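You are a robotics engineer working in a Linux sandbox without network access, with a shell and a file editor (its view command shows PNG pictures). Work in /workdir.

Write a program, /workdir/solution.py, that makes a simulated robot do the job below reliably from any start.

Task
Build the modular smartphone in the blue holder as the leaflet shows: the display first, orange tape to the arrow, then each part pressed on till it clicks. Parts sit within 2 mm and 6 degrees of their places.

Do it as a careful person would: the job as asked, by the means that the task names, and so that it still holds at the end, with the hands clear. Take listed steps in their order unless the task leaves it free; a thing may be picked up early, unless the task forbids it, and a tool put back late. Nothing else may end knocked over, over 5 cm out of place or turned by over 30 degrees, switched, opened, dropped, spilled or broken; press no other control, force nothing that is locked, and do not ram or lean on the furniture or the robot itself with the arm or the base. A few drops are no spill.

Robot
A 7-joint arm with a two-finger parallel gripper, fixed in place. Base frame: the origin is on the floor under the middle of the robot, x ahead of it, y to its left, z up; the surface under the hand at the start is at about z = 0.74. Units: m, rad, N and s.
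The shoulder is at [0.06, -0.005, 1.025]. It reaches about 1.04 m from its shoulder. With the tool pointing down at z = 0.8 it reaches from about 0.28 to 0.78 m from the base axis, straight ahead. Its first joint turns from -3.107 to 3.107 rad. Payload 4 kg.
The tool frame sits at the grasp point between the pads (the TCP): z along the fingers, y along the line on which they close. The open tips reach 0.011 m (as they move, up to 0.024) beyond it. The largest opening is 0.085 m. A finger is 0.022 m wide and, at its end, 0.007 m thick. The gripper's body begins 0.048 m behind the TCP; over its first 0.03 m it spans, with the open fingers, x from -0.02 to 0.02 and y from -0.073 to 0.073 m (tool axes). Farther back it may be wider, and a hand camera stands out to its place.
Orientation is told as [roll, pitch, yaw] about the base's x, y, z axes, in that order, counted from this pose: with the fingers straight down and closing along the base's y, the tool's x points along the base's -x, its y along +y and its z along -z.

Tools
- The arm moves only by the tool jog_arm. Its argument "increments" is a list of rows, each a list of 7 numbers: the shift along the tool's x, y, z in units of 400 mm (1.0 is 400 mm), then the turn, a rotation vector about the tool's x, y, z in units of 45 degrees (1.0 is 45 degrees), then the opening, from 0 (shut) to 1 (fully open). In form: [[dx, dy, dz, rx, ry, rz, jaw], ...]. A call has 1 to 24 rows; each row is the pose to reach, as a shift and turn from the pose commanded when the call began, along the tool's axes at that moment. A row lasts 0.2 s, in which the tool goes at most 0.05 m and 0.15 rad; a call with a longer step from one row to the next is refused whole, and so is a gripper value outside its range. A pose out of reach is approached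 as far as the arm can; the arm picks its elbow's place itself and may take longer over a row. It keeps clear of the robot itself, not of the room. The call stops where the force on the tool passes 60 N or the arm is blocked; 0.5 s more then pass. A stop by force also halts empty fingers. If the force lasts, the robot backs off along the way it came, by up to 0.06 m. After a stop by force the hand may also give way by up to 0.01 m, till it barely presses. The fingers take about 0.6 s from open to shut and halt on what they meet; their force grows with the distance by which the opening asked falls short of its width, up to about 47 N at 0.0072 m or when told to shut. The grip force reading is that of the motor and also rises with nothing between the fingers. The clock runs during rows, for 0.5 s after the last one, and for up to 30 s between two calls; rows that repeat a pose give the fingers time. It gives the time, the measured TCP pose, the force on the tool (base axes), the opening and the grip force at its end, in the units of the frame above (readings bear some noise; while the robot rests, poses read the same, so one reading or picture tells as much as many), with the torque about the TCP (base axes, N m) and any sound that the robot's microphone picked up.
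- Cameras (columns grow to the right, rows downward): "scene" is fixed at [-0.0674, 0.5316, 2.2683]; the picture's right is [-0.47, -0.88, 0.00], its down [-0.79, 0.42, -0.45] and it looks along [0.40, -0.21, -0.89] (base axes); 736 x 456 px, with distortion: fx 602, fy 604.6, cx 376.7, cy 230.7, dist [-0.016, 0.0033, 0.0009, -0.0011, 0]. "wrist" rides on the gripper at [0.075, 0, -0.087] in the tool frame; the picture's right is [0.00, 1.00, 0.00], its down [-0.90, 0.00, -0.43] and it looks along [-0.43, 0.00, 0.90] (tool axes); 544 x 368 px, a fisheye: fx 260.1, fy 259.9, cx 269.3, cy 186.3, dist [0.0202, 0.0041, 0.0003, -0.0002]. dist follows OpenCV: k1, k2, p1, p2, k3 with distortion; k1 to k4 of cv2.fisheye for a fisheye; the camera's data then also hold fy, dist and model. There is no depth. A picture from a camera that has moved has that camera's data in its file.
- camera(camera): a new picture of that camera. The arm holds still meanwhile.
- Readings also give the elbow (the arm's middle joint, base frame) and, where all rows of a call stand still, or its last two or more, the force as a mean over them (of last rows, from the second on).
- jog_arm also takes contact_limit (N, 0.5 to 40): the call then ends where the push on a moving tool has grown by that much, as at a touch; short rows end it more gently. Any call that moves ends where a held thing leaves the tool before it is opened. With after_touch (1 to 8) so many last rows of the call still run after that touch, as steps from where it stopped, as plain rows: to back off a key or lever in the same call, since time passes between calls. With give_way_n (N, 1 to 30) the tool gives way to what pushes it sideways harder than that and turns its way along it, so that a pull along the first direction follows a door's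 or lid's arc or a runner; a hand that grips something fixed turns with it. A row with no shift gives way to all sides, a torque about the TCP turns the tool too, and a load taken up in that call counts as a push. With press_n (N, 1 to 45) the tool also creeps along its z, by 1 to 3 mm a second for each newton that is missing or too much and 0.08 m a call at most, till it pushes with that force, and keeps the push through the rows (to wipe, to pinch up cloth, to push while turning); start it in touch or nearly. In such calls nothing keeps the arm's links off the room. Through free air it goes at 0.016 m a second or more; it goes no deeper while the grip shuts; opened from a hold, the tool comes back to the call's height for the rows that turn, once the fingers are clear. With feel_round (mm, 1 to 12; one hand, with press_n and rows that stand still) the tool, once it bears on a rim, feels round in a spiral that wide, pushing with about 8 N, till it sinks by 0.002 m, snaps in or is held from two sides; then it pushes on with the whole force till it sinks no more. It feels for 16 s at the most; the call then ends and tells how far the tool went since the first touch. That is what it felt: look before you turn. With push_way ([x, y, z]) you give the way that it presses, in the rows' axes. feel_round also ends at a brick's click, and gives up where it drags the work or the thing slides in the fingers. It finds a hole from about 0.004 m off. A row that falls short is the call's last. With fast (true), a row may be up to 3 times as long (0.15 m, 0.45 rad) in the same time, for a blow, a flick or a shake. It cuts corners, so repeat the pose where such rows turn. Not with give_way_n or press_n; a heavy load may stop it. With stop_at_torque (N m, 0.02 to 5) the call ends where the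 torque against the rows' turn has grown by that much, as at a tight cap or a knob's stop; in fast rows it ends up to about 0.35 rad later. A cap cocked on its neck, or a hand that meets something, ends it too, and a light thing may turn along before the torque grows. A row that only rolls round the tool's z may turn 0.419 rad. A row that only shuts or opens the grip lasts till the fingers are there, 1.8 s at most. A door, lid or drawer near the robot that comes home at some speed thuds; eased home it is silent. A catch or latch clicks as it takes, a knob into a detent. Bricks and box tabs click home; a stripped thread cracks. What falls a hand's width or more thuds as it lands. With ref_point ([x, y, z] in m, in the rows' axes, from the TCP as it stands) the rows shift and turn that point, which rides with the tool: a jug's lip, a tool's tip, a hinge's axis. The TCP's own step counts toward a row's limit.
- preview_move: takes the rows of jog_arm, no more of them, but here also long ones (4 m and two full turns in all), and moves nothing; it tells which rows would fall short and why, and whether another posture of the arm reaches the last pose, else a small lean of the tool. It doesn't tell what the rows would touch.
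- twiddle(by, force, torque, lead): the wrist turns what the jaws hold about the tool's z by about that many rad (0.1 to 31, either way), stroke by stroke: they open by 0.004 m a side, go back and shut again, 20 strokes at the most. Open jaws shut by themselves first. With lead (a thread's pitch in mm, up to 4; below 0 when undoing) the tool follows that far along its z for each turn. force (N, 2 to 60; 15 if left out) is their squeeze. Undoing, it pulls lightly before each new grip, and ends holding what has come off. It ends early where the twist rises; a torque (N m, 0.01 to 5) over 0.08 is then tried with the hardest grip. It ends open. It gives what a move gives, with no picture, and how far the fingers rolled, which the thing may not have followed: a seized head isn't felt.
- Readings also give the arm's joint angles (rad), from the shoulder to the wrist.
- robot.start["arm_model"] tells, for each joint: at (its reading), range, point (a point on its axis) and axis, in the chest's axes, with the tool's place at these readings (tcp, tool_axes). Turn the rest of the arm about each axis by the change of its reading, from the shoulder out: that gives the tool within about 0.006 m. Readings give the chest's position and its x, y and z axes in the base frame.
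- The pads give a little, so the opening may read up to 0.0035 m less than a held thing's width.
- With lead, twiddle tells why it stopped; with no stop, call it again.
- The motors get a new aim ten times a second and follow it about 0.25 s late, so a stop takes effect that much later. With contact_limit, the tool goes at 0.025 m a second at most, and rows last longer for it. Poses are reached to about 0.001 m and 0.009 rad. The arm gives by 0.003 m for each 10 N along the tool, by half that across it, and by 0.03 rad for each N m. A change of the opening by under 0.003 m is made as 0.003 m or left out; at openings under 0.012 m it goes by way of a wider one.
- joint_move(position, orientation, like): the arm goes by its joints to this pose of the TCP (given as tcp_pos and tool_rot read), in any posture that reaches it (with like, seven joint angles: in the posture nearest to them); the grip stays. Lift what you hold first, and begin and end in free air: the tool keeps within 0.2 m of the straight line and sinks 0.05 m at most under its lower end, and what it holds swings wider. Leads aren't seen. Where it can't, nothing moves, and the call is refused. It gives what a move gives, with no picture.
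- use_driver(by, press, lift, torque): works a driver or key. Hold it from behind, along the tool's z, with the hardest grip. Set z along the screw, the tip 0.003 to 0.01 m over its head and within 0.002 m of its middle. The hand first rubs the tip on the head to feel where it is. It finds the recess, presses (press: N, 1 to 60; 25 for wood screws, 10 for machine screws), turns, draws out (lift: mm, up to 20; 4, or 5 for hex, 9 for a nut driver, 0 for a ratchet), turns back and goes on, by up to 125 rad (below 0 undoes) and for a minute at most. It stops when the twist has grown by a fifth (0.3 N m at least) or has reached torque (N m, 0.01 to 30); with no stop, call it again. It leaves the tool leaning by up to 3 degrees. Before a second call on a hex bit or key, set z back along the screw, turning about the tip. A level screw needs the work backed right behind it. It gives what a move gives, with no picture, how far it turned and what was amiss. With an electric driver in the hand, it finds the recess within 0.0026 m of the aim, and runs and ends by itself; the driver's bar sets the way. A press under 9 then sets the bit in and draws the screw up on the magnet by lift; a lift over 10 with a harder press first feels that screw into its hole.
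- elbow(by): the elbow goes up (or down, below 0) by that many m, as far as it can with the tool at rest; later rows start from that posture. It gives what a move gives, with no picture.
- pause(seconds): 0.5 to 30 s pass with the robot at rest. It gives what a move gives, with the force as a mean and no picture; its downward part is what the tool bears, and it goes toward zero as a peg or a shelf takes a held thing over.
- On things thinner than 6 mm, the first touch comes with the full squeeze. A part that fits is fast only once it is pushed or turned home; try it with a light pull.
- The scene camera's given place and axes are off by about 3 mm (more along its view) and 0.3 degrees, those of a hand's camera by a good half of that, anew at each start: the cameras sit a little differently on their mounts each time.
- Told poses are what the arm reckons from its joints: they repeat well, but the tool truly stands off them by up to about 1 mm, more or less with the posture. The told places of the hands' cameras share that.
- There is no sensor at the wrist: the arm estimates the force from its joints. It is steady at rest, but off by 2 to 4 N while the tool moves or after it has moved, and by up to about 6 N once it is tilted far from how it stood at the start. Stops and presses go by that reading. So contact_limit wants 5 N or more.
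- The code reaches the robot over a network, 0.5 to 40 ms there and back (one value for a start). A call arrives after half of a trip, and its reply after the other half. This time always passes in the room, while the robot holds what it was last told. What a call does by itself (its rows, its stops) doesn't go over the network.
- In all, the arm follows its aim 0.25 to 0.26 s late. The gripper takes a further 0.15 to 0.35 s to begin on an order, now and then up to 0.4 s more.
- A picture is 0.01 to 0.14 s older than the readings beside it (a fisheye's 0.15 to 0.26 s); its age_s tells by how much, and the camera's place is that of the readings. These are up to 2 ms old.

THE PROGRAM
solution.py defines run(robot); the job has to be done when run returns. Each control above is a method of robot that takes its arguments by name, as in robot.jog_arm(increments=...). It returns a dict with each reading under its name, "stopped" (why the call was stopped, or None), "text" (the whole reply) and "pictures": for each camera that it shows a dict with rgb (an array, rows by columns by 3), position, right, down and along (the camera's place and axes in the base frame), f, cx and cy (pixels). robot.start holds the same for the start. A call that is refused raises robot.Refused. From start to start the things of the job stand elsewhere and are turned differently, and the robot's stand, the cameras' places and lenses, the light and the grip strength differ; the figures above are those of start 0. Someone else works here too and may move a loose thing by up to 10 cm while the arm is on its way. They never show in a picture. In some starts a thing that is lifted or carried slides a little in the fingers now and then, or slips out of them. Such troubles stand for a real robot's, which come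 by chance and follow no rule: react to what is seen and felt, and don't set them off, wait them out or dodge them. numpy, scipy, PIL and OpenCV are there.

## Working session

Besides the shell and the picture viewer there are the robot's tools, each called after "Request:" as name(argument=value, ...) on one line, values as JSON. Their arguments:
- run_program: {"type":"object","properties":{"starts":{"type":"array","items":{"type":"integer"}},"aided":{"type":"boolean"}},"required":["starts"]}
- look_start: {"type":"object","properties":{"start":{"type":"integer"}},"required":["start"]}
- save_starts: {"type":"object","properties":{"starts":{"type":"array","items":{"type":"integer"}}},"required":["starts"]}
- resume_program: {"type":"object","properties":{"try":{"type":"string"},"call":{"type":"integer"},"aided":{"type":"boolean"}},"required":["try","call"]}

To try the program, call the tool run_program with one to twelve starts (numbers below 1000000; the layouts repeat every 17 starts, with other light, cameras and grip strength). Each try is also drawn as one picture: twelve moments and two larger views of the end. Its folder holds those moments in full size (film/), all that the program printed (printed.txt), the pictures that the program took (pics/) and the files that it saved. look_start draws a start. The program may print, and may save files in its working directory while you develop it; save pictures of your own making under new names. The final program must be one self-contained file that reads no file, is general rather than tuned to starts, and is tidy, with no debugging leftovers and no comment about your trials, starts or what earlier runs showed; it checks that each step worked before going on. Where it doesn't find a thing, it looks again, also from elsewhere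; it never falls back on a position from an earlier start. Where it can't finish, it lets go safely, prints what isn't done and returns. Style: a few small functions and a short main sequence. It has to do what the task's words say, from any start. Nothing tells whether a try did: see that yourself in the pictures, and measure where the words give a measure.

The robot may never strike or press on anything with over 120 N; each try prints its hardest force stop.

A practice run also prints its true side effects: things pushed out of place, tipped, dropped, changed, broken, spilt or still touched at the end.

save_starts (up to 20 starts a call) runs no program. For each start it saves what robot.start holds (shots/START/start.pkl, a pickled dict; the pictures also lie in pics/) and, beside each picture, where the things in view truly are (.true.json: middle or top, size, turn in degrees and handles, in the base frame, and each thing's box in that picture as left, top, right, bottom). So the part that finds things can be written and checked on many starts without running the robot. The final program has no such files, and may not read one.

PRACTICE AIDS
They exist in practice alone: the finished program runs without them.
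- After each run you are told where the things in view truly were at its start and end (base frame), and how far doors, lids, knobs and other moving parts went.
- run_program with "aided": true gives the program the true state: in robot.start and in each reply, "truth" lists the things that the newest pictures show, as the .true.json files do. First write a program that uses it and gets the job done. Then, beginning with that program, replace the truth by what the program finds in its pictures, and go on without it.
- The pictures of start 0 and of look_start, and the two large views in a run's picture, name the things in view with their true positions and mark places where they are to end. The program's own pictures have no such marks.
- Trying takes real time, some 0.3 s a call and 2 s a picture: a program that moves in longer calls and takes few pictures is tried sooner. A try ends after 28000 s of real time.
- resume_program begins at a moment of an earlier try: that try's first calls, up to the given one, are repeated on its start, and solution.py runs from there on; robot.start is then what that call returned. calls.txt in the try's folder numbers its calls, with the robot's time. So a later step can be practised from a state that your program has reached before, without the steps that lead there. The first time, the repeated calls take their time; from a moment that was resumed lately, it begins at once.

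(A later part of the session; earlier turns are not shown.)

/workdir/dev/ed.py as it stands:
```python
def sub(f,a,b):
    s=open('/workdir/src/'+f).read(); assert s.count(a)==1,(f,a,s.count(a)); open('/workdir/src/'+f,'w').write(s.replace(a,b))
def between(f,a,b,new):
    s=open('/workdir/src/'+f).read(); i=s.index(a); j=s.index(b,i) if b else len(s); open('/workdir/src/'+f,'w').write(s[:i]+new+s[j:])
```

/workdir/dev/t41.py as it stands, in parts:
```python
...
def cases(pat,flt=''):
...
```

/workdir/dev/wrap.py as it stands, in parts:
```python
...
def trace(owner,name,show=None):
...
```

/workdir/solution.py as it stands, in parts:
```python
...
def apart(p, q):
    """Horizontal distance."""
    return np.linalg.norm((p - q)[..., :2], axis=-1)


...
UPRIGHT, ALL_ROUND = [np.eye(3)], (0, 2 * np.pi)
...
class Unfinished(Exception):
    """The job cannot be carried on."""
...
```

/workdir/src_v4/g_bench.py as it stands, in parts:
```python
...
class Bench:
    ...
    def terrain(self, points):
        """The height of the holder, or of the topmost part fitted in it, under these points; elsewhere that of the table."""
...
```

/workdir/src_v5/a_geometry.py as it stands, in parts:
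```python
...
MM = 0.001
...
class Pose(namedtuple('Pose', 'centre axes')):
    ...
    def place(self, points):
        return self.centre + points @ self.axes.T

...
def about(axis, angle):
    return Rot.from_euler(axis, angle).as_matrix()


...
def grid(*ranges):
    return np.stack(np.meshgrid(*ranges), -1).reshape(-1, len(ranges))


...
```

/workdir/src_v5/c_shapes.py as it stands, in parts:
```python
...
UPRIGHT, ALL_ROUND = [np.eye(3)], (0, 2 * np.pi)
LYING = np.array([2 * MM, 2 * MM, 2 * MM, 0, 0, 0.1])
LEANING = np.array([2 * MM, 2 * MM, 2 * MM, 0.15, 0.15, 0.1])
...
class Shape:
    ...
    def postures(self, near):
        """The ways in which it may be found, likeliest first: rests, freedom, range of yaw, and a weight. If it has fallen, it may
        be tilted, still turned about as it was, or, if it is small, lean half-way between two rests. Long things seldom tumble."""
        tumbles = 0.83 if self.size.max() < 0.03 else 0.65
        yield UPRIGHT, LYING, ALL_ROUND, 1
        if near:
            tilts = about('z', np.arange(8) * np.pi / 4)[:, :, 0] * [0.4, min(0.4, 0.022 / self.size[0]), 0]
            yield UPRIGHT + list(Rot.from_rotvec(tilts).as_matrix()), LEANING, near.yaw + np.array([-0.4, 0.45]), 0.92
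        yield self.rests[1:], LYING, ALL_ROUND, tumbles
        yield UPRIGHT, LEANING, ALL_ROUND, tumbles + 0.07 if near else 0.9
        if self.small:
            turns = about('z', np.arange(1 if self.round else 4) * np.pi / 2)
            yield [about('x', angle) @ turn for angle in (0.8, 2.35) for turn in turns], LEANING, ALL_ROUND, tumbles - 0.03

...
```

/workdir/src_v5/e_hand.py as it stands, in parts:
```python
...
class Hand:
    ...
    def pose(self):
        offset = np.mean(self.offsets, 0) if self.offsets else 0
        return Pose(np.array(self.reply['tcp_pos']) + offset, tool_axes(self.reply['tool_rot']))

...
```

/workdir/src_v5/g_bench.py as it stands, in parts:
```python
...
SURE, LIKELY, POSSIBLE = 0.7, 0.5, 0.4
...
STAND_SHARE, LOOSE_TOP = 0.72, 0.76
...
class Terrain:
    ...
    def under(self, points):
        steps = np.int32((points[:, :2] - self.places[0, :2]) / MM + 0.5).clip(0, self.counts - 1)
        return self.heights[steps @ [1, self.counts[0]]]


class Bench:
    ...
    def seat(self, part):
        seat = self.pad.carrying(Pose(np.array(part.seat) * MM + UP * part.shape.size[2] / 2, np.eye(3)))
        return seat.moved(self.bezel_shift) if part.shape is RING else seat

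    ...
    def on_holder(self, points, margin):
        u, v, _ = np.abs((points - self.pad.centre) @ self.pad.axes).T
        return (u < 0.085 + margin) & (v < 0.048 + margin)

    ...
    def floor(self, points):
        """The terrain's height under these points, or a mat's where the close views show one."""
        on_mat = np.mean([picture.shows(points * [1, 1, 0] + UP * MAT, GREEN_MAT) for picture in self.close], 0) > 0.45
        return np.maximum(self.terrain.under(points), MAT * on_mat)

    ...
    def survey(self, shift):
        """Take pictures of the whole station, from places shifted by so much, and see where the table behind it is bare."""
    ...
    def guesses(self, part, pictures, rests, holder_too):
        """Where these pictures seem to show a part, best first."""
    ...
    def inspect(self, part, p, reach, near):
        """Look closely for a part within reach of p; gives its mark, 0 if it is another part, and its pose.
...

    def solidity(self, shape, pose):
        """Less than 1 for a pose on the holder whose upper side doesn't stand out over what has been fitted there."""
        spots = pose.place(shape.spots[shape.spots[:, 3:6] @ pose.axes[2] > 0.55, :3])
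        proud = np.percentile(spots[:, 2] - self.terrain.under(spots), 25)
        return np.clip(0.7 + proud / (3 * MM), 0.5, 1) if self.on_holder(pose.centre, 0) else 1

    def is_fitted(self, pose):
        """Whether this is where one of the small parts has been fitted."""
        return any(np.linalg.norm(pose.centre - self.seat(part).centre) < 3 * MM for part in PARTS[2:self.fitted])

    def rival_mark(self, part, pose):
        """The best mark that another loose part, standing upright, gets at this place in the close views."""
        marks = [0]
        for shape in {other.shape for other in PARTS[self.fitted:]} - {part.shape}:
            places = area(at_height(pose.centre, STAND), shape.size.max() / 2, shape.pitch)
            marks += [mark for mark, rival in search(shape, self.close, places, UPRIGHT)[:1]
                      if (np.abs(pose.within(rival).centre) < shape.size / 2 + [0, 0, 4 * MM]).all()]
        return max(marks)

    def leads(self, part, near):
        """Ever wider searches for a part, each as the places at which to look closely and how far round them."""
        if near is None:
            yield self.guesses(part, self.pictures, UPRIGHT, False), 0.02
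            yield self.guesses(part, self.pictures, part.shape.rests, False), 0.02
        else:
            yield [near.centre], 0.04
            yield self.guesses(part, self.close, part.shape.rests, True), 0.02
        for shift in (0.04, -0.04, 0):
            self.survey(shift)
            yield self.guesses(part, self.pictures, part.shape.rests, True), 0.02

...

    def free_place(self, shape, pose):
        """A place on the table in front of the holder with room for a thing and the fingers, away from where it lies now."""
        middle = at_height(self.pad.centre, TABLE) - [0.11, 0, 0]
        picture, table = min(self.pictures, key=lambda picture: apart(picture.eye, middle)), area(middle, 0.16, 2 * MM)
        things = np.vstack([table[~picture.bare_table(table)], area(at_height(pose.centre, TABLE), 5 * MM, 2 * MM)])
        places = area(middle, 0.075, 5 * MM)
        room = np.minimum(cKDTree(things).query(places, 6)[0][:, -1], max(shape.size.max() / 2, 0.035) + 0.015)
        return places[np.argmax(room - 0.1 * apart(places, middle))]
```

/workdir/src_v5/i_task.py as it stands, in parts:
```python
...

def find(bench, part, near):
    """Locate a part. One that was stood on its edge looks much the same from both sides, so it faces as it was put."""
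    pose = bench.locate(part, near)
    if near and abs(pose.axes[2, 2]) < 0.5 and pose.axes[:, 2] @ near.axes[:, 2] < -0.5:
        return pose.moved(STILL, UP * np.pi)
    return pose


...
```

```bash
cd /workdir && export OMP_NUM_THREADS=1; ls runs | tail -20; grep -n -A40 '== speaker' runs/054_start79*/trace.txt | grep -E 'inspect|plan|take|DROP|survey' | cut -c1-170 | head -24; echo; grep -n -A60 '== processor' runs/054_start80*/trace.txt | grep -E 'inspect|plan|take|DROP|survey' | cut -c1-170 | head -24
```

```text
051_start72
051_start73
051_start74
051_start75
051_start76
051_start77
051_start78
052_start71
052_start72
052_start73
052_start74
052_start75
052_start76
052_start77
052_start78
053_start61
054_start79
054_start80
054_start83
054_start84
65-   inspect #418 at [442.  51. 754.] -> 0.93 [441.5  49.9 755.5] y90.1 t0 err [ 0.5 -0.1  0.5] y0.1 (tilt 0)
66-   plan [444, 50, 778]@[0, 180] -> [553, 249, 787]@[0, 180] w16 
67-   take True e [ 0.1 -0.4 -0. ] w 16.0 F 43
68-   DROP at 7/12
71-   inspect #443 at [512. 178. 773.] -> 0.39 [561.  187.3 760.3] y85.1 t106 err [144.   32.3  17.3] y66.1 (tilt 180)
73-   inspect #452 at [548. 229. 783.] -> 0.32 [560.9 221.4 760. ] y99.7 t67 err [143.9  66.4  17. ] y80.7 (tilt 180)
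75-   inspect #461 at [551. 255. 768.] -> 0.00 
77-   inspect #470 at [548. 128. 773.] -> 0.00 
79-   inspect #479 at [588. 308. 776.] -> 0.52 [583.9 316.7 750. ] y-1.2 t60 err [166.9 161.7   7. ] y-20.2 (tilt 180)
80-   plan [580, 317, 766]@[0, 179] -> [417, 200, 765]@[-47, 329] w16 ASIDE roll 0 bite 16.7
81-     #492 install/take t=663 stopped in row 15: the force on the tool changed by as much as was asked; the commanded pose now lies on the row's line, as far along as t
83-   take False e [-0.2  0.1  3.3] w 9.0 F 0
85-   inspect #506 at [584. 317. 750.] -> 0.52 [584.6 322.9 732.5] y-11.2 t67 err [167.6 167.9 -10.5] y-30.2 (tilt 180)
86-   plan [603, 319, 775]@[26, 258] -> [425, 195, 795]@[25, 149] w6 ASIDE roll -23 bite -12.9
87-     #527 install/take t=724 stopped in row 11: the force on the tool changed by as much as was asked; the commanded pose now lies on the row's line, as far along as t
88-   take False e [ 4.  -0.3  9. ] w 13.7 F 0
90-   inspect #529 at [585. 323. 733.] -> 0.49 [587.7 339.9 740.7] y-138.2 t66 err [170.7 184.9  -2.3] y22.8 (tilt 180)
92-   inspect #540 at [588. 340. 741.] -> 0.40 [595.4 330.  758.6] y-81.5 t66 err [178.4 175.   15.6] y79.5 (tilt 180)
94-   inspect #549 at [571. 260. 761.] -> 0.66 [582.8 247.8 738.5] y-127.0 t67 err [165.8  92.8  -4.5] y34.0 (tilt 180)
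95-   plan [579, 247, 752]@[0, 191] -> [419, 199, 765]@[-47, 329] w16 ASIDE roll 0 bite 17.8
96-     #562 install/take t=811 stopped in row 19: the force on the tool changed by as much as was asked; the commanded pose now lies on the row's line, as far along as t
97-   take False e [-0.1 -0.3 19.6] w 23.8 F 0
99-   inspect #564 at [583. 248. 739.] -> 0.66 [590.2 257.  755.2] y-111.3 t64 err [173.2 102.   12.2] y49.7 (tilt 180)
100-   plan [584, 241, 778]@[0, 159] -> [414, 202, 774]@[26, 149] w16 ASIDE roll -36 bite 4.0

147-   inspect #847 at [522. -75. 753.] -> 0.92 [521.6 -74.6 754.4] y-101.0 t0 err [-0.4 -0.6  0.4] y0.0 (tilt 0)
148-   plan [522, -75, 777]@[0, 169] -> [700, 165, 788]@[0, 180] w12 
149-   take True e [-0.1 -0.5 -0.6] w 12.1 F 36
150-   DROP at 13/15
153-   inspect #872 at [685. 144. 775.] -> 0.49 [670.3 180.5 762. ] y100.1 t32 err [-34.7  87.5  20. ] y45.1 (tilt 0)
155-   inspect #881 at [670. 180. 762.] -> 0.49 [669.9 180.7 760.2] y-78.3 t37 err [-35.1  87.7  18.2] y46.7 (tilt 0)
156-   plan [667, 195, 790]@[0, 192] -> [569, 182, 773]@[24, 246] w12 ASIDE roll 26 bite -2.1
158-   take False e [-0.6 -1.1 -2.1] w 4.7 F 0
160-   inspect #908 at [670. 181. 760.] -> 0.41 [670.3 180.5 761.8] y-85.6 t0 err [-34.7  87.5  19.8] y39.4 (tilt 0)
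162-   inspect #917 at [670. 181. 762.] -> 0.56 [664.2 198.3 770.5] y-65.5 t59 err [-40.8 105.3  28.5] y59.5 (tilt 0)
163-   plan [661, 200, 785]@[0, 330] -> [571, 186, 763]@[57, 246] w18 ASIDE roll 0 bite 13.2
164-   take False e [-0.3 -2.6  2. ] w 10.9 F 2
166-   inspect #939 at [664. 198. 771.] -> 0.53 [679.4 185.1 765.2] y-75.6 t68 err [-25.6  92.1  23.2] y49.4 (tilt 0)
167-   plan [675, 201, 792]@[15, 203] -> [570, 184, 778]@[40, 246] w12 ASIDE roll 31 bite 2.7
169-   take False e [ 0.2 -0.6 -0.6] w 4.3 F 0
171-   inspect #964 at [679. 185. 765.] -> 0.46 [685.9 200.3 784.2] y0.9 t28 err [-19.1 107.3  42.2] y-54.1 (tilt 0)
173-   inspect #973 at [686. 200. 784.] -> 0.46 [680.3 194.9 778.8] y-81.8 t32 err [-24.7 101.9  36.8] y43.2 (tilt 0)
174-   plan [680, 195, 798]@[0, 181] -> [571, 186, 767]@[29, 246] w13 ASIDE roll 0 bite 11.2
175-   take False e [ 0.5 -0.3  0.1] w 5.1 F 0
177-   inspect #998 at [680. 195. 779.] -> 0.50 [679.7 185.1 764.3] y-72.6 t62 err [-25.3  92.1  22.3] y52.4 (tilt 0)
178-   plan [687, 182, 791]@[28, 271] -> [569, 181, 774]@[52, 246] w10 ASIDE roll -15 bite 5.0
180-   take False e [-0.3 -0.3 -0.9] w 0.0 F 41
182-   inspect #1024 at [680. 185. 764.] -> 0.48 [678.1 223.7 761.8] y68.9 t63 err [-26.9 130.7  19.8] y13.9 (tilt 0)
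184-   inspect #1035 at [678. 224. 762.] -> 0.45 [678.6 218.2 770.4] y-0.6 t38 err [-26.4 125.2  28.4] y-55.6 (tilt 0)
```

```bash
cd /workdir && cat src/b_pictures.py; cat dev/t61.py dev/D.py | head -90; ls dev
```

```text
# ---------------------------------------------------------------- pictures

# Each colour's RGB in plain light and under glare, when the mat is (144, 160, 143).
COLOURS = {
    'mat': ((144, 160, 143), (172, 190, 171)), 'table': ((175, 160, 127), (200, 184, 150)),
    'black': ((45, 44, 43), (90, 88, 85)), 'slate': ((70, 70, 73), (120, 122, 125)),
    'grey': ((190, 189, 186), (245, 243, 238)),
    'orange': ((215, 118, 55), (245, 172, 118)), 'copper': ((200, 118, 55), (235, 212, 140)),
    'gold': ((215, 180, 90), (235, 228, 185)), 'red': ((178, 68, 62), (205, 115, 108)),
    'blue': ((62, 98, 160), (110, 170, 220)), 'purple': ((105, 72, 140), (140, 112, 172)),
    'green': ((50, 95, 62), (108, 138, 116)), 'teal': ((45, 138, 132), (100, 190, 186)),
}
COLOUR_NAMES = [*COLOURS, 'dark', 'light', 'glass', 'ground']
GROUND, GREEN_MAT, ORANGE = map(COLOUR_NAMES.index, ['ground', 'mat', 'orange'])
MAT_HUE, TABLE_HUE = np.array([-0.105, -0.115]), np.array([0.09, -0.23])


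def colour_table():
    """For each colour name, how well each RGB value (at 6 bits a channel) agrees with it."""
    def lab(rgb):
        return cv2.cvtColor(np.float32(np.clip(rgb, 0, 255) / 255)[None], cv2.COLOR_RGB2Lab)[0] * [0.4, 1, 1]

    values = np.indices((64, 64, 64)).reshape(3, -1).T * 4 + 2
    gaps = []
    for plain, glaring in np.array(list(COLOURS.values())):
        looks = [np.linspace(0.5 * plain, plain, 8)] + [np.linspace(plain, glaring, 12) * k for k in (0.9, 1, 1.12)]
        gaps.append(cdist(lab(values), lab(np.vstack(looks)), 'sqeuclidean').min(1))
    table = np.exp((np.min(gaps, 0) - gaps) / 25 - np.array(gaps) / 1500)
    brightness = values @ [0.3, 0.6, 0.1]
    darkness = np.clip((135 - brightness) / 40, 0, 1)
    return np.float32([*table, darkness, np.clip((brightness - 80) / 40, 0, 1), table[2:5].max(0), table[:2].max(0)])


AGREEMENT = colour_table()


def hues(rgb):
    logs = np.log(cv2.blur(np.float32(rgb), (5, 5)) + 1)
    return logs[..., [0, 2]] - logs[..., [1]]


def white_balance(rgb):
    """The channel gains that give both the mats and the table their known hues."""
    seen, casts = cKDTree(hues(rgb)[::3, ::3].reshape(-1, 2)), grid(*[np.arange(-0.35, 0.35, 0.01)] * 2)
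    counts = [seen.query_ball_point(hue + casts, 0.025, return_length=True) + 1 for hue in (MAT_HUE, TABLE_HUE)]
    return np.exp(-np.insert(casts[np.prod(counts, 0).argmax()], 1, 0))


class Picture:
    """A picture of the hand camera, with the poses of camera and tool."""

    def __init__(self, data, mount, gains, opening):
        self.data = data
        self.told = Rot.from_matrix(np.array([data['right'], data['down'], data['along']]).T).as_matrix()
        axes = self.told @ CAMERA_AXES.T
        self.tool = Pose(data['position'] - axes @ CAMERA_AT, axes)
        self.set_mount(mount)
        rgb = data['rgb'] * gains
        rgb[data['rgb'].min(2) > 235] = 255
        ground = np.linalg.norm(hues(rgb)[:, :, None] - [MAT_HUE, TABLE_HUE], axis=-1).min(-1) < 0.04
        self.rgb = np.float32(rgb * 160 / np.median(rgb[ground, 1] if ground.any() else 160))
        levels = np.clip(cv2.resize(self.rgb, None, fx=2, fy=2), 0, 255).astype(np.int32) // 4
        self.codes = levels @ np.int32([4096, 64, 1])
        self.clear = self.clear_view(opening)
        self.holder = np.zeros_like(self.clear)

    def set_mount(self, mount):
        self.eye = self.data['position'] + self.told @ mount[:3]
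        self.axes = self.told @ Rot.from_rotvec(mount[3:]).as_matrix()

    def project(self, points):
        d, k = self.data, self.data['dist'].tolist()
        x, y, z = np.moveaxis((points - self.eye.astype(points.dtype)) @ self.axes.astype(points.dtype), -1, 0)
        r = np.hypot(x, y) + 1e-12
        t = np.arctan2(r, z)
        t2 = t * t
        s = t * (1 + t2 * (k[0] + t2 * (k[1] + t2 * (k[2] + t2 * k[3])))) / r
        return np.stack([d['cx'] + d['f'] * x * s, d['cy'] + d['fy'] * y * s], -1)

    def clear_view(self, opening):
        """Mask, at twice the picture's size, of what neither the gripper nor the lens rim hides."""
        mask = np.zeros(self.codes.shape, np.uint8)
        cv2.circle(mask, (int(2 * self.data['cx']), int(2 * self.data['cy'])), int(2.06 * self.data['f']), 1, -1)
        inner, tip = opening / 2 - 0.5 * MM, tip_reach(opening) + MM
        boxes = [grid([-0.03, 0.03], [-0.07, 0.07], [-0.06, -0.045])]
        for side in (-1, 1):
            finger = grid([-0.012, 0.012], [side * inner, side * (inner + 0.009)], [-0.02, tip])
            knuckle = grid([-0.02, 0.02], [side * inner, side * (inner + 0.035)], [-0.05, tip - 0.035])
            boxes += [finger, knuckle]
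        mask[[0, -1]] = mask[:, [0, -1]] = 0
        return mask.astype(bool) & ~np.any([self.cover(self.tool.place(corners)) for corners in boxes], 0)

    def cover(self, corners):
        """Mask of what a convex thing with these corners covers."""
        hull = cv2.convexHull(np.int32(2 * self.project(corners)))
        return cv2.fillConvexPoly(np.zeros(self.codes.shape, np.uint8), hull, 1).astype(bool)

    def cells(self, points):
        pixels = (2 * self.project(points) + 1).astype(np.int32)
        return pixels[..., 1].clip(0, len(self.codes) - 1), pixels[..., 0].clip(0, self.codes.shape[1] - 1)

    def sees(self, points):
        return self.clear[self.cells(points)]

    def shows(self, points, colours, unseen=0):
        """How well the picture agrees with these colours at these points. The holder and all on it count as ground."""
        cells = self.cells(points)
        agree = np.maximum(AGREEMENT[colours, self.codes[cells]], (colours == GROUND) & self.holder[cells])
        return np.where(self.clear[cells], agree, unseen)

    def brightness(self, points):
        return self.codes[self.cells(points)] // 64 % 64 * 4 + 2

    def bare_table(self, points):
        rows, columns = self.cells(points)
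        return (np.linalg.norm(hues(self.rgb)[rows // 2, columns // 2] - TABLE_HUE, axis=-1) < 0.07) & self.clear[rows, columns]

    def edges(self, points, tangents, reach):
        """The strongest near edge within reach (pixels) of each point: its pixel, its normal, and whether there is one."""
        pixels = self.project(points)
        along = self.project(points + tangents * 1e-4) - pixels
        along /= np.linalg.norm(along, axis=1, keepdims=True) + 1e-12
        across = along[:, ::-1] * [1, -1]
        steps = np.arange(-reach - 1, reach + 1.01, 0.25)
        lines = pixels[:, None] + steps[:, None] * across[:, None]
        profile = np.mean([cv2.remap(self.rgb, np.float32(lines + side * along[:, None]), None, cv2.INTER_CUBIC)
                           for side in (-0.7, 0, 0.7)], 0)
        slope = np.linalg.norm(profile[:, 6:] - profile[:, :-6], axis=2)
        peaks = (slope[:, 1:-1] >= slope[:, :-2]) & (slope[:, 1:-1] >= slope[:, 2:])
        best = (slope[:, 1:-1] * peaks * np.exp(-(steps[4:-4] / reach) ** 2)).argmax(1) + 1
        before, peak, after = (slope[np.arange(len(best)), best + k] for k in (-1, 0, 1))
        shift = steps[best + 3] + 0.25 * np.clip(0.5 * (before - after) / np.minimum(before - 2 * peak + after, -1e-6), -1, 1)
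        found = (peak >= np.maximum(before, after)) & (peak > 10) & self.sees(points)
        return pixels + across * shift[:, None], across, found


from D import *
rng=np.random.default_rng(1)
idx=[int(a) for a in sys.argv[1].split(',')] if len(sys.argv)>1 else [i for i,s in enumerate(DS) if s['truth']['tilt']>1 and s['truth']['tilt']<60]
for i in idx:
    s=DS[i]; b,part=bench_of(s); t=s['truth']; c=np.array(t['centre']); shape=part.shape
    if shape.size.max()<0.025: continue
    p=c+rng.uniform(-0.015,0.015,3); yaw=np.radians(t['yaw'])+rng.uniform(-0.25,0.25)
    t0=time.time()
    places=b.grounds(p,0.04,shape.pitch)
    tilts=[np.eye(3)]+list(Rot.from_rotvec(about('z',np.arange(8)*np.pi/4)[:,:,0]*[0.4,min(0.4,0.022/shape.size[0]),0]).as_matrix())
    F=search(shape,b.close,places,tilts,LEANING,(yaw-0.4,yaw+0.45))
    t1=time.time()
    m,pose=polish(shape,F[0][1],b.close,LEANING)
    bad=[mm for mm,q in F if np.linalg.norm(q.centre-c)>0.006]
    print(i,s['name'],t['tilt'],'%.2f %.2f'%(F[0][0],m),err(part,pose,t),'| n %d wrong %.2f'%(len(F),max(bad+[0])),'%.0f %.0fs'%(t1-t0,time.time()-t1),flush=True)
from P import *
import P
ALL=list(PARTS)
DS=pickle.load(open('/workdir/dev/ds.pkl','rb'))
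def bench_of(s):
    part=[p for p in ALL if p.name==s['name']][0]
    PARTS[:]=[p for p in ALL if p.name in s['fitted']]+ALL[ALL.index(part):]
    b=Bench.__new__(Bench); v=s['pad']; b.pad=Pose(np.array(v[:3])*MM,about('z',np.radians(v[3]))); b.fitted=len(s['fitted']); b.emptied=[]; b.bezel_shift=STILL; b.blocked=np.ones_like(LANES); b.terrain=Terrain(b.pad); b.taken=set(); b.fitted=0
    for q in PARTS[:len(s["fitted"])]: b.note_fitted(q)
    close=[pic(e) for e in s['E']]
    for q in close: q.holder=q.cover(b.pad.place(HOLDER_HULL))
    b.close=b.pictures=close; b.close_views=lambda *a:close
    return b,part
def err(part,pose,t):
    if pose is None: return 'none'
    e=(pose.centre-t['centre'])*1e3; y=np.degrees(wrap(pose.yaw-np.radians(t['yaw']),np.pi if part.turnable else 2*np.pi))*(not part.shape.round); dt=np.degrees(pose.tilt)-t['tilt']
    return 'ok' if np.abs(e).max()<2.3 and abs(y)<2 and abs(dt)<3 else 'BAD %s y%.0f t%.0f'%(e.round(0),y,np.degrees(pose.tilt))
D.py
P.py
R.py
_e.py
_res.py
body.py
c1.py
c2.py
c3.py
cal2.py
col1.py
col2.py
drop.py
drop_small.py
ds.pkl
dv.py
e1.py
e10.py
e11.py
e12.py
e13.py
e14.py
e15.py
e16.py
e17.py
e18.py
e19.py
e2.py
e20.py
e21.py
e22.py
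e23.py
e3.py
e4.py
e5.py
e6.py
e7.py
e8.py
e9.py
ed.py
edge.py
exp3.py
exp4.py
exp5.py
exp6.py
exp7.py
exp8.py
exp9.py
explore1.py
explore2.py
fing.py
fit.py
fit_holder.py
geo.py
hand_old.py
lg.py
lib.py
lib2.py
mk3.py
mk5.py
mkds.py
mkres.py
old_relief.py
poses0.pkl
poses1.pkl
rg.py
ringlib.py
slips.py
sm.py
t1.py
t10.py
t11.py
t12.py
t13.py
t14.py
t2.py
t20.py
t21.py
t22.py
t23.py
t24.py
t25.py
t26.py
t27.py
t28.py
t29.py
t3.py
t30.py
t31.py
t32.py
t33.py
t34.py
t4.py
t40.py
t41.py
t42.py
t43.py
t44.py
t45.py
t46.py
t47.py
t48.py
t49.py
t5.py
t50.py
t51.py
t52.py
t53.py
t54.py
t60.py
t61.py
t62.py
t63.py
t64.py
t65.py
t66.py
t67.py
t68.py
wk.py
wrap.py
x15.pkl
x15b.pkl
```

```bash
cd /workdir && export OMP_NUM_THREADS=1; cat > dev/t69.py <<'E'
import re,glob,numpy as np
SM=('vibration motor','charging port','speaker','SIM holder','radio shield','processor shield','earpiece','zoom camera','wide camera','first lens ring','second lens ring')
rows=[]
for d in sorted(glob.glob('/workdir/runs/0[345]*')):
    try: T=open(d+'/trace.txt').read().split('\n')
    except: continue
    part=None
    for l in T:
        if l.startswith('=='): part=l[3:l.index('#')].strip()
        m=re.match(r'\s*inspect #(\d+) at \[(.*?)\] -> ([\d.]+) \[(.*?)\] y(\S+) t(\d+) err \[(.*?)\] y(\S+) \(tilt (\d+)',l)
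        if m and part in SM:
            e=np.array(m[7].split(),float); rows.append((d[-11:],part,int(m[1]),float(m[3]),int(m[6]),int(m[9]),np.abs(e).max()))
print(len(rows))
for r in rows:
    if r[6]<6 and (12<r[5]<80 or 100<r[5]<170): print('leaning',r)
ok=[r for r in rows if r[6]<3 and not (12<r[5]<80 or 100<r[5]<170) and r[0][:3]>='050']
print('flat, low:',[(r[0],r[1][:8],r[2],r[3],r[4],r[5]) for r in ok if r[3]<0.66])
E
python3 dev/t69.py | cut -c1-2500
```

```text
620
leaning ('054_start79', 'charging port', 328, 0.73, 18, 20, np.float64(0.5))
leaning ('054_start80', 'speaker', 446, 0.77, 155, 25, np.float64(0.4))
leaning ('054_start84', 'SIM holder', 768, 0.54, 37, 39, np.float64(0.9))
leaning ('054_start84', 'earpiece', 1046, 0.75, 27, 29, np.float64(0.7))
flat, low: [('050_start58', 'SIM hold', 427, 0.51, 0, 0), ('050_start58', 'first le', 1009, 0.6, 0, 0), ('050_start58', 'first le', 1051, 0.65, 0, 0), ('050_start58', 'second l', 1092, 0.57, 0, 0), ('050_start59', 'SIM hold', 462, 0.62, 0, 0), ('050_start61', 'first le', 904, 0.53, 0, 0), ('050_start61', 'first le', 942, 0.64, 0, 0), ('050_start61', 'second l', 978, 0.52, 0, 0), ('050_start64', 'SIM hold', 434, 0.65, 0, 0), ('050_start65', 'SIM hold', 863, 0.5, 0, 0), ('054_start80', 'SIM hold', 645, 0.58, 0, 0), ('054_start80', 'radio sh', 716, 0.55, 91, 90), ('054_start83', 'vibratio', 218, 0.61, 90, 90), ('054_start83', 'SIM hold', 592, 0.6, 0, 0), ('054_start83', 'SIM hold', 692, 0.65, 0, 0), ('054_start83', 'zoom cam', 1096, 0.63, 170, 180), ('054_start83', 'zoom cam', 1105, 0.56, 180, 180), ('054_start83', 'first le', 1588, 0.62, 0, 0), ('054_start83', 'first le', 1618, 0.58, 0, 0), ('054_start83', 'second l', 1716, 0.64, 0, 0), ('054_start83', 'second l', 1764, 0.58, 0, 0), ('054_start83', 'second l',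 1785, 0.57, 0, 0), ('054_start83', 'second l', 1808, 0.55, 0, 0), ('054_start83', 'second l', 1833, 0.57, 0, 0), ('054_start83', 'second l', 1863, 0.51, 0, 0), ('054_start84', 'vibratio', 279, 0.52, 180, 180), ('054_start84', 'SIM hold', 717, 0.62, 0, 0), ('054_start84', 'SIM hold', 738, 0.54, 0, 0), ('054_start84', 'SIM hold', 806, 0.59, 0, 0), ('054_start84', 'radio sh', 876, 0.63, 90, 90), ('054_start84', 'radio sh', 914, 0.63, 0, 0), ('054_start84', 'zoom cam', 1189, 0.44, 180, 180), ('054_start84', 'zoom cam', 1234, 0.55, 90, 90), ('054_start84', 'zoom cam', 1272, 0.65, 0, 0), ('054_start84', 'first le', 1629, 0.58, 0, 0), ('054_start84', 'first le', 1657, 0.55, 0, 0), ('054_start84', 'first le', 1708, 0.63, 0, 0), ('054_start84', 'first le', 1761, 0.64, 0, 0), ('054_start84', 'first le', 1845, 0.65, 0, 0), ('054_start84', 'first le', 1883, 0.65, 0, 0)]
```

```bash
cd /workdir && export OMP_NUM_THREADS=1; cat > dev/_e.py <<'E'
exec(open('/workdir/dev/ed.py').read())
between('g_bench.py','    def solidity(self','    def is_fitted','''    def solidity(self, shape, pose):
        """Less than 1 for a pose on the holder whose upper side doesn't stand out over what has been fitted there,
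        and for one in which a tiny part could not rest."""
        spots = pose.place(shape.spots[shape.spots[:, 3:6] @ pose.axes[2] > 0.55, :3])
        proud = np.percentile(spots[:, 2] - self.terrain.under(spots), 25)
        share = np.clip(0.7 + proud / (3 * MM), 0.5, 1) if self.on_holder(pose.centre, 0) else 1
        return share if shape.size.max() > 0.02 or self.can_rest(shape, pose) else min(share, 0.7)

    def can_rest(self, shape, pose):
        """Whether a pose isn't sunk in the terrain, and is held up by it on all sides or lies flat where a loose thing may bear it."""
        hull = pose.place(shape.sides)
        gaps = hull[:, 2] - np.array([self.floor(hull + nudge) for nudge in grid([-1, 0, 1], [-1, 0, 1], [0]) * 1.5 * MM])
        props = (hull[gaps.min(0) < 2.5 * MM] - pose.centre) @ COMPASS.T
        borne = np.abs(pose.axes[2]).max() > 0.97 and hull[:, 2].min() < LOOSE_TOP
        return gaps.max(0).min() > -3 * MM and (borne or props.max(0, initial=-1).min() > -1.5 * MM)

''')
sub('c_shapes.py',"about('z', np.arange(8) * np.pi / 4)[:, :, 0] * [0.4,","COMPASS * [0.4,")
sub('c_shapes.py',"LYING = np.array","COMPASS = about('z', np.arange(8) * np.pi / 4)[:, :, 0]\nLYING = np.array")
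E
cat dev/ed.py; python3 dev/_e.py; sed -i 's/s+=. ghost.$/s+=" ghost %s t%.0f"%((pose.centre*1e3).round(0),np.degrees(pose.tilt))/' dev/t41.py
(time V=1 timeout 560 python3 dev/t41.py '054_start[78][90]' 'start79 speaker|start80 processor') 2>&1 | cut -c1-130 | tail -60
```

```text
def sub(f,a,b):
    s=open('/workdir/src/'+f).read(); assert s.count(a)==1,(f,a,s.count(a)); open('/workdir/src/'+f,'w').write(s.replace(a,b))
def between(f,a,b,new):
    s=open('/workdir/src/'+f).read(); i=s.index(a); j=s.index(b,i) if b else len(s); open('/workdir/src/'+f,'w').write(s[:i]+new+s[j:])

real	9m20.020s
user	0m1.922s
sys	0m0.435s
```

```bash
cd /workdir && export OMP_NUM_THREADS=1; pkill -f t41.py; cat > dev/t70.py <<'E'
from t41 import *
C=cases('054_start79','speaker')[1:9]+cases('054_start80','processor')[1:9]
for (bad,s),c in zip(Pool(2).imap(one,C),C): print(s,'| was',c[4].split('->')[1][:5],flush=True)
E
cd dev; time timeout 570 python3 t70.py
```

```text
054_start79 speaker #443 14.3s: 0.26 err [90.4 67.  15.7] y23 t61/180 | was  0.39
054_start79 speaker #452 13.0s: 0.27 err [166.5  78.2  -5.8] y-49 t76/180 | was  0.32
054_start79 speaker #461 12.3s: 0.33 err [165.4  97.4  -9.4] y34 t75/180 | was  0.00
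054_start79 speaker #470 13.9s: 0.00 | was  0.00
054_start79 speaker #479 18.6s: 0.37 err [166.9 161.7   7. ] y-20 t60/180 | was  0.52
054_start79 speaker #506 26.6s: 0.42 err [174.3 174.9   5.4] y-12 t67/180 | was  0.52
054_start79 speaker #529 25.3s: 0.35 err [178.5 172.9  15.7] y40 t67/180 | was  0.49
054_start79 speaker #540 24.4s: 0.30 err [170.2 164.3  -2.4] y-57 t66/180 | was  0.40
054_start80 processor #872 17.5s: 0.39 err [-29.7  92.5  22.5] y-56 t149/0 | was  0.49
054_start80 processor #881 18.8s: 0.36 err [-1.9 88.  20.9] y44 t0/0 | was  0.49
054_start80 processor #908 19.6s: 0.41 err [-35.1  86.7  18.3] y34 t0/0 | was  0.41
054_start80 processor #917 19.8s: 0.36 err [-5.7 87.4 19.3] y29 t0/0 | was  0.56
054_start80 processor #939 20.6s: 0.35 err [-37.9  88.7  19.4] y33 t0/0 | was  0.53
054_start80 processor #964 21.5s: 0.39 err [-1.9 88.9 19.8] y36 t0/0 | was  0.46
054_start80 processor #973 23.7s: 0.43 err [-2.3 89.1 19. ] y38 t0/0 | was  0.46
054_start80 processor #998 21.9s: 0.42 err [10.4 76.2 18.6] y80 t90/0 | was  0.50
real	2m49.627s
user	5m21.798s
sys	0m0.580s
```

```bash
cd /workdir && export OMP_NUM_THREADS=1; cat > dev/_e.py <<'E'
exec(open('/workdir/dev/ed.py').read())
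between('g_bench.py','    def leads(self','    def free_place','''    def leads(self, part, near, least):
        """Ever wider searches for a part, each as the places at which to look closely, how far round them, and the least mark."""
        if near is None:
            yield self.guesses(part, self.pictures, UPRIGHT, False), 0.02, least
            yield self.guesses(part, self.pictures, part.shape.rests, False), 0.02, least
        else:
            yield [near.centre], 0.04, least
            yield self.guesses(part, self.close, part.shape.rests, True), 0.02, least
        for shift, share in ((0.04, 1), (-0.04, 0.9), (0, 0.8)):
            self.survey(shift)
            yield self.guesses(part, self.pictures, part.shape.rests, True), 0.02, share * POSSIBLE

    def locate(self, part, near, wary):
        """The pose of a part, measured in close views; near is about how it was let go, if it has been handled.
        When wary, a doubtful find is taken only once a new survey has shown nothing better."""
        best, pose = 0, None
        for places, reach, least in self.leads(part, near, SURE if wary else POSSIBLE):
            for p in islice(places, 5):
                mark, seen = self.inspect(part, p, reach, near)
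                if mark > (SURE if wary else LIKELY) and apart(seen.centre, p) < 0.025:
                    return seen
                if mark > best:
                    best, pose = mark, seen
            if best > least:
                best, pose = self.inspect(part, pose.centre, 0.01, near)
                if best > least:
                    return pose
        raise Unfinished(f'the {part.name} was not found')

''')
sub('i_task.py','''def find(bench, part, near):
    """Locate a part. One that was stood on its edge looks much the same from both sides, so it faces as it was put."""
    pose = bench.locate(part, near)
''','''def find(bench, part, near, failed):
    """Locate a part, warily if grips away from its seat keep failing. One that was stood on its edge looks much the same from
    both sides, so it faces as it was put."""
    pose = bench.locate(part, near, len(failed) > 1 and apart(near.centre, bench.seat(part).centre) > 0.012)
''')
sub('i_task.py','find(bench, part, near)\n        if part','find(bench, part, near, failed)\n        if part')
E
python3 dev/_e.py; ./mk.sh dev/drop_small.py; cat mk.sh; python3 -m pyflakes solution.py 2>/dev/null | head
```

```text
1507 solution.py
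#!/bin/bash
cd /workdir
if [ "$1" = final ]; then cat src/[a-z]_*.py > solution.py; else cat src/[a-z]_*.py dev/wrap.py $1 > solution.py; fi
python3 -c "import ast;ast.parse(open('solution.py').read())"; wc -l solution.py
```

Request:
run_program(starts=[79,80], aided=true)

```text
start 79: the program ran to its end; ended at 1768 s after 1400 calls; force stops 0; side effects: mp ear is still touched; picture: runs/055_start79/film.png
truly, at the start (base frame, m): display module middle [0.42, 0.447, 0.753], turned -91.0 degrees; core frame middle [0.514, 0.445, 0.754], turned -91.0 degrees; speaker module middle [0.441, 0.05, 0.755], turned -90.0 degrees; charging port module middle [0.441, -0.002, 0.755], turned -90.0 degrees; vibration motor middle [0.442, -0.054, 0.755], turned -90.0 degrees; module bracket middle [0.617, -0.105, 0.754], turned -90.0 degrees; logic board middle [0.417, 0.333, 0.753], turned -91.0 degrees; processor shield middle [0.442, -0.106, 0.754], turned -90.0 degrees; radio shield middle [0.496, 0.05, 0.754], turned -90.0 degrees; sim holder middle [0.496, -0.002, 0.754], turned -90.0 degrees; wide camera middle [0.497, -0.054, 0.754], turned -90.0 degrees; zoom camera middle [0.497, -0.106, 0.754], turned -90.0 degrees; earpiece module middle [0.551, 0.051, 0.754], turned -90.0 degrees; slim battery middle [0.512, 0.331, 0.755], turned -91.0 degrees; charging coil middle [0.607, 0.328, 0.754], turned -91.0 degrees; teal back shell middle [0.609, 0.442, 0.755], turned -91.0 degrees
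truly, at the end (base frame, m): core frame middle [0.535, 0.195, 0.761], turned -90.0 degrees; speaker module middle [0.551, 0.249, 0.764], turned -90.0 degrees; charging port module middle [0.533, 0.249, 0.764], turned -90.0 degrees; module bracket middle [0.535, 0.249, 0.767], turned -90.0 degrees; logic board middle [0.535, 0.152, 0.763], turned -90.0 degrees; processor shield middle [0.55, 0.165, 0.766], turned -90.0 degrees; radio shield middle [0.533, 0.165, 0.766], turned -90.0 degrees; sim holder middle [0.518, 0.165, 0.766], turned -90.0 degrees; zoom camera middle [0.532, 0.117, 0.75], turned -90.0 degrees; earpiece module middle [0.519, 0.139, 0.766], turned 90.0 degrees; slim battery middle [0.512, 0.331, 0.755], turned -91.0 degrees; charging coil middle [0.607, 0.328, 0.754], turned -91.0 degrees; teal back shell middle [0.609, 0.442, 0.755], turned -91.0 degrees; camera bezel middle [0.618, -0.028, 0.754], turned -90.0 degrees; lens ring middle [0.416, 0.105, 0.742], turned 38.0 degrees; lens ring middle [0.378, 0.054, 0.742], turned 178.0 degrees
EXC ^^^^
  File "solution.py", line 1415, in call
    if ST['n']>4000 or ST['n']-ST.get('n0',0)>(1300 if 'ring' in str(ST['part']) else CAP): raise RuntimeError('cap')
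                                                                                            ^^^^^^^^^^^^^^^^^^^^^^^^^
RuntimeError: cap

calls 1400 snaps 10 pops 0 last zoom camera real 1768 cpu 249

start 80: the program ran to its end; ended at 1271 s after 981 calls; force stops 0; side effects: none; picture: runs/055_start80/film.png
truly, at the start (base frame, m): display module middle [0.556, 0.438, 0.753], turned -87.0 degrees; core frame middle [0.651, 0.443, 0.754], turned -87.0 degrees; speaker module middle [0.552, 0.079, 0.755], turned -101.0 degrees; charging port module middle [0.542, 0.028, 0.755], turned -101.0 degrees; vibration motor middle [0.532, -0.023, 0.755], turned -101.0 degrees; module bracket middle [0.694, -0.108, 0.754], turned -101.0 degrees; logic board middle [0.561, 0.324, 0.753], turned -87.0 degrees; processor shield middle [0.522, -0.074, 0.754], turned -101.0 degrees; sim holder middle [0.596, 0.017, 0.754], turned -101.0 degrees; wide camera middle [0.586, -0.034, 0.754], turned -101.0 degrees; zoom camera middle [0.576, -0.085, 0.754], turned -101.0 degrees; earpiece module middle [0.66, 0.058, 0.754], turned -101.0 degrees; slim battery middle [0.656, 0.329, 0.755], turned -87.0 degrees; charging coil middle [0.751, 0.333, 0.754], turned -87.0 degrees; teal back shell middle [0.746, 0.447, 0.755], turned -87.0 degrees; camera bezel middle [0.709, -0.031, 0.754], turned -101.0 degrees
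truly, at the end (base frame, m): core frame middle [0.685, 0.195, 0.761], turned -90.0 degrees; speaker module middle [0.701, 0.249, 0.764], turned -90.0 degrees; charging port module middle [0.683, 0.249, 0.764], turned -90.0 degrees; vibration motor middle [0.667, 0.249, 0.764], turned -94.0 degrees; module bracket middle [0.685, 0.249, 0.766], turned -90.0 degrees; logic board middle [0.685, 0.152, 0.763], turned -90.0 degrees; processor shield middle [0.7, 0.165, 0.766], turned -90.0 degrees; radio shield middle [0.683, 0.165, 0.766], turned -90.0 degrees; sim holder middle [0.668, 0.165, 0.766], turned -90.0 degrees; wide camera middle [0.584, -0.035, 0.754], turned -100.0 degrees; zoom camera middle [0.574, -0.086, 0.754], turned -100.0 degrees; earpiece module middle [0.582, 0.116, 0.742], turned -141.0 degrees; slim battery middle [0.656, 0.329, 0.755], turned -87.0 degrees; charging coil middle [0.751, 0.333, 0.754], turned -87.0 degrees; teal back shell middle [0.746, 0.447, 0.755], turned -87.0 degrees; camera bezel middle [0.706, -0.031, 0.754], turned -100.0 degrees
solution.py:396: RuntimeWarning: Mean of empty slice.
  contrast = (np.abs(beyond - shade.mean(1, keepdims=True)) - 2 * shade.std(1, keepdims=True) - 10) / 30
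  ret = um.true_divide(
  ret = _var(a, axis=axis, dtype=dtype, out=out, ddof=ddof,
  arrmean = um.true_divide(arrmean, div, out=arrmean,
  ret = um.true_divide(
    raise ZeroDivisionError(
        "Weights sum to zero, can't be normalized")
ZeroDivisionError: Weights sum to zero, can't be normalized

calls 981 snaps 10 pops 1 last earpiece real 1240 cpu 155
```

```bash
cd /workdir; ls src; grep -A200 '== zoom' runs/055_start79*/trace.txt | grep -E 'inspect|plan|take|DROP|survey' | cut -c1-170 | head -40; echo; grep -A200 '== earpiece' runs/055_start80*/trace.txt | cut -c1-170 | head -60
```

```text
a_geometry.py
b_pictures.py
c_shapes.py
d_parts.py
e_hand.py
f_holder.py
g_bench.py
h_grips.py
i_task.py
   inspect #949 at [ 496. -108.  751.] -> 0.93 [ 497.7 -105.8  754.4] y90.0 t0 err [0.7 0.2 0.4] y0.0 (tilt 0)
   plan [502, -106, 777]@[0, 180] -> [540, 139, 788]@[0, 180] w12 
   take True e [ 0.4 -0.  -0.7] w 12.1 F 43
   DROP at 12/13
   inspect #970 at [532. 114. 773.] -> 0.66 [532.3 117.2 750.5] y90.6 t0 err [0.3 0.2 0.5] y0.6 (tilt 0)
   plan [536, 117, 773]@[0, 181] -> [540, 139, 788]@[0, 180] w12 
     #985 install/take t=1220 stopped in row 4: the force on the tool changed by as much as was asked; the commanded pose now lies on the row's line, as far along as the 
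   take False e [-0.6 -1.5 12.8] w 19.9 F 0
   inspect #987 at [532. 117. 751.] -> 0.73 [532.2 116.9 750.5] y89.6 t0 err [ 0.2 -0.1  0.5] y-0.4 (tilt 0)
   plan [532, 121, 775]@[29, 90] -> [422, 197, 767]@[29, 149] w11 ASIDE roll 0 bite 5.3
     #1004 install/take t=1244 stopped in row 13: the force on the tool changed by as much as was asked; the commanded pose now lies on the row's line, as far along as th
   take False e [-0.2 -1.4  5. ] w 19.5 F 0
   inspect #1006 at [532. 117. 750.] -> 0.71 [532.2 117.2 750.4] y90.0 t0 err [0.2 0.2 0.4] y-0.0 (tilt 0)
   plan [536, 117, 773]@[0, 180] -> [540, 139, 788]@[0, 180] w12 
     #1023 install/take t=1266 stopped in row 5: the force on the tool changed by as much as was asked; the commanded pose now lies on the row's line, as far along as the
   take False e [-0.2 -0.5 13.4] w 20.3 F 0
   inspect #1025 at [532. 117. 750.] -> 0.71 [532.3 117.1 750.3] y90.0 t0 err [0.3 0.1 0.3] y-0.0 (tilt 0)
   plan [532, 121, 775]@[29, 90] -> [422, 197, 767]@[29, 149] w11 ASIDE roll 0 bite 5.1
     #1044 install/take t=1292 stopped in row 14: the force on the tool changed by as much as was asked; the commanded pose now lies on the row's line, as far along as th
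   take False e [ 0.3 -1.5  4.8] w 18.3 F 0
   inspect #1046 at [532. 117. 750.] -> 0.71 [532.3 117.1 750.5] y89.6 t0 err [0.3 0.1 0.5] y-0.4 (tilt 0)
   plan [536, 117, 773]@[0, 180] -> [540, 139, 788]@[0, 180] w12 
     #1063 install/take t=1314 stopped in row 6: the force on the tool changed by as much as was asked; the commanded pose now lies on the row's line, as far along as the
   take False e [ 0.4 -0.2 16.7] w 20.3 F 0
   inspect #1065 at [532. 117. 750.] -> 0.67 [532.3 117.1 750.6] y89.7 t0 err [0.3 0.1 0.6] y-0.3 (tilt 0)
   inspect #1074 at [530. 120. 745.] -> 0.70 [532.3 117.  750.5] y89.1 t0 err [ 0.3 -0.   0.5] y-0.9 (tilt 0)
   inspect #1083 at [525. 168. 774.] -> 0.00 
   inspect #1092 at [528. 301. 755.] -> 0.00 
   inspect #1101 at [512. 177. 752.] -> 0.00 
   inspect #1110 at [499. 302. 755.] -> 0.00 
   survey 
   inspect #1152 at [518. 172. 773.] -> 0.27 [519.6 161.8 765. ] y37.7 t74 err [-12.4  44.8  15. ] y-52.3 (tilt 0)
   inspect #1161 at [533. 120. 746.] -> 0.72 [532.3 117.1 750.8] y-90.4 t0 err [0.3 0.1 0.8] y-0.4 (tilt 0)
   plan [532, 121, 775]@[29, 90] -> [422, 197, 767]@[29, 149] w11 ASIDE roll 0 bite 5.7
     #1179 install/take t=1492 stopped in row 12: the force on the tool changed by as much as was asked; the commanded pose now lies on the row's line, as far along as th
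   take False e [ 0.5 -1.   6.4] w 19.1 F 0
   inspect #1181 at [532. 117. 751.] -> 0.77 [532.2 117.2 750.5] y90.5 t0 err [0.2 0.2 0.5] y0.5 (tilt 0)
   plan [536, 117, 773]@[0, 180] -> [540, 139, 788]@[0, 180] w12 
     #1200 install/take t=1516 stopped in row 6: the force on the tool changed by as much as was asked; the commanded pose now lies on the row's line, as far along as the
   take False e [ 1.  -0.2 14.5] w 19.9 F 0

== earpiece #920 t=1174
   inspect #920 at [659.  58. 754.] -> 0.94 [659.5  58.6 754.3] y77.4 t0 err [-0.5 -0.4  0.3] y-1.6 (tilt 0)
   plan [660, 59, 777]@[0, 167] -> [669, 139, 788]@[0, 180] w12 
   take True e [-0.1 -0.   0.5] w 12.1 F 36
   DROP at 3/5
   carry False w 19.9 F 0
    rival_mark 0.00
   inspect #941 at [666. 114. 769.] -> 0.69 [673.6  92.4 742.3] y-110.7 t180 
   plan [667, 76, 762]@[57, 249] -> [556, 203, 766]@[-33, 336] w16 ASIDE roll 0 bite 5.1
    press F5 -> 2.2 | [0.6 0.4 3. ]3 [0.8 0.8 2.3]4 [0.7 0.7 2.2]7 [0.7 0.6 2.4]2
   take True e [ 0.  -1.   1.9] w 16.0 F 36
     #970 install/carry t=1257 stopped in row 8: the held thing left the tool; the commanded pose is now the measured one  [611.4 138.7 807.1] [-3.4, -1.2, 1.3]
   carry False w 8.2 F 0
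Traceback (most recent call last):
  File "solution.py", line 1480, in run
    try: _run(Proxy(robot))
         ~~~~^^^^^^^^^^^^^^
  File "solution.py", line 1396, in run
    install(bench, part)
    ~~~~~~~^^^^^^^^^^^^^
  File "solution.py", line 1441, in g
    try: r=f(*a,**k)
           ~^^^^^^^^
  File "solution.py", line 1369, in install
    pose = find(bench, part, near, failed)
  File "solution.py", line 1357, in find
    pose = bench.locate(part, near, len(failed) > 1 and apart(near.centre, bench.seat(part).centre) > 0.012)
  File "solution.py", line 1045, in locate
    mark, seen = self.inspect(part, p, reach, near)
                 ~~~~~~~~~~~~^^^^^^^^^^^^^^^^^^^^^^
  File "solution.py", line 1441, in g
    try: r=f(*a,**k)
           ~^^^^^^^^
  File "solution.py", line 986, in inspect
    found = sorted(search(shape, self.close, places, rests, freedom, turns), key=lambda at: -at[0] * self.solidity(shape, at[1]))
                   ~~~~~~^^^^^^^^^^^^^^^^^^^^^^^^^^^^^^^^^^^^^^^^^^^^^^^^^^
  File "solution.py", line 423, in search
    return ranked(shape, [(tumble if freedom is LEANING else climb)(shape, pictures, pose) for pose in kept], pictures, freedom)
                          ~~~~~~~~~~~~~~~~~~~~~~~~~~~~~~~~~~~~~~~~~^^^^^^^^^^^^^^^^^^^^^^^
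  File "solution.py", line 466, in tumble
    scores = likeness(shape, pictures, pose.centre + steps[:, :3], Rot.from_rotvec(steps[:, 3:]).as_matrix() @ pose.axes)
  File "solution.py", line 399, in likeness
    scores += np.average(agree, 0, shape.shares[numbers]) * (0.35 + 0.65 * agree.mean(0)) * around
              ~~~~~~~~~~^^^^^^^^^^^^^^^^^^^^^^^^^^^^^^^^^
ZeroDivisionError: Weights sum to zero, can't be normalized
```

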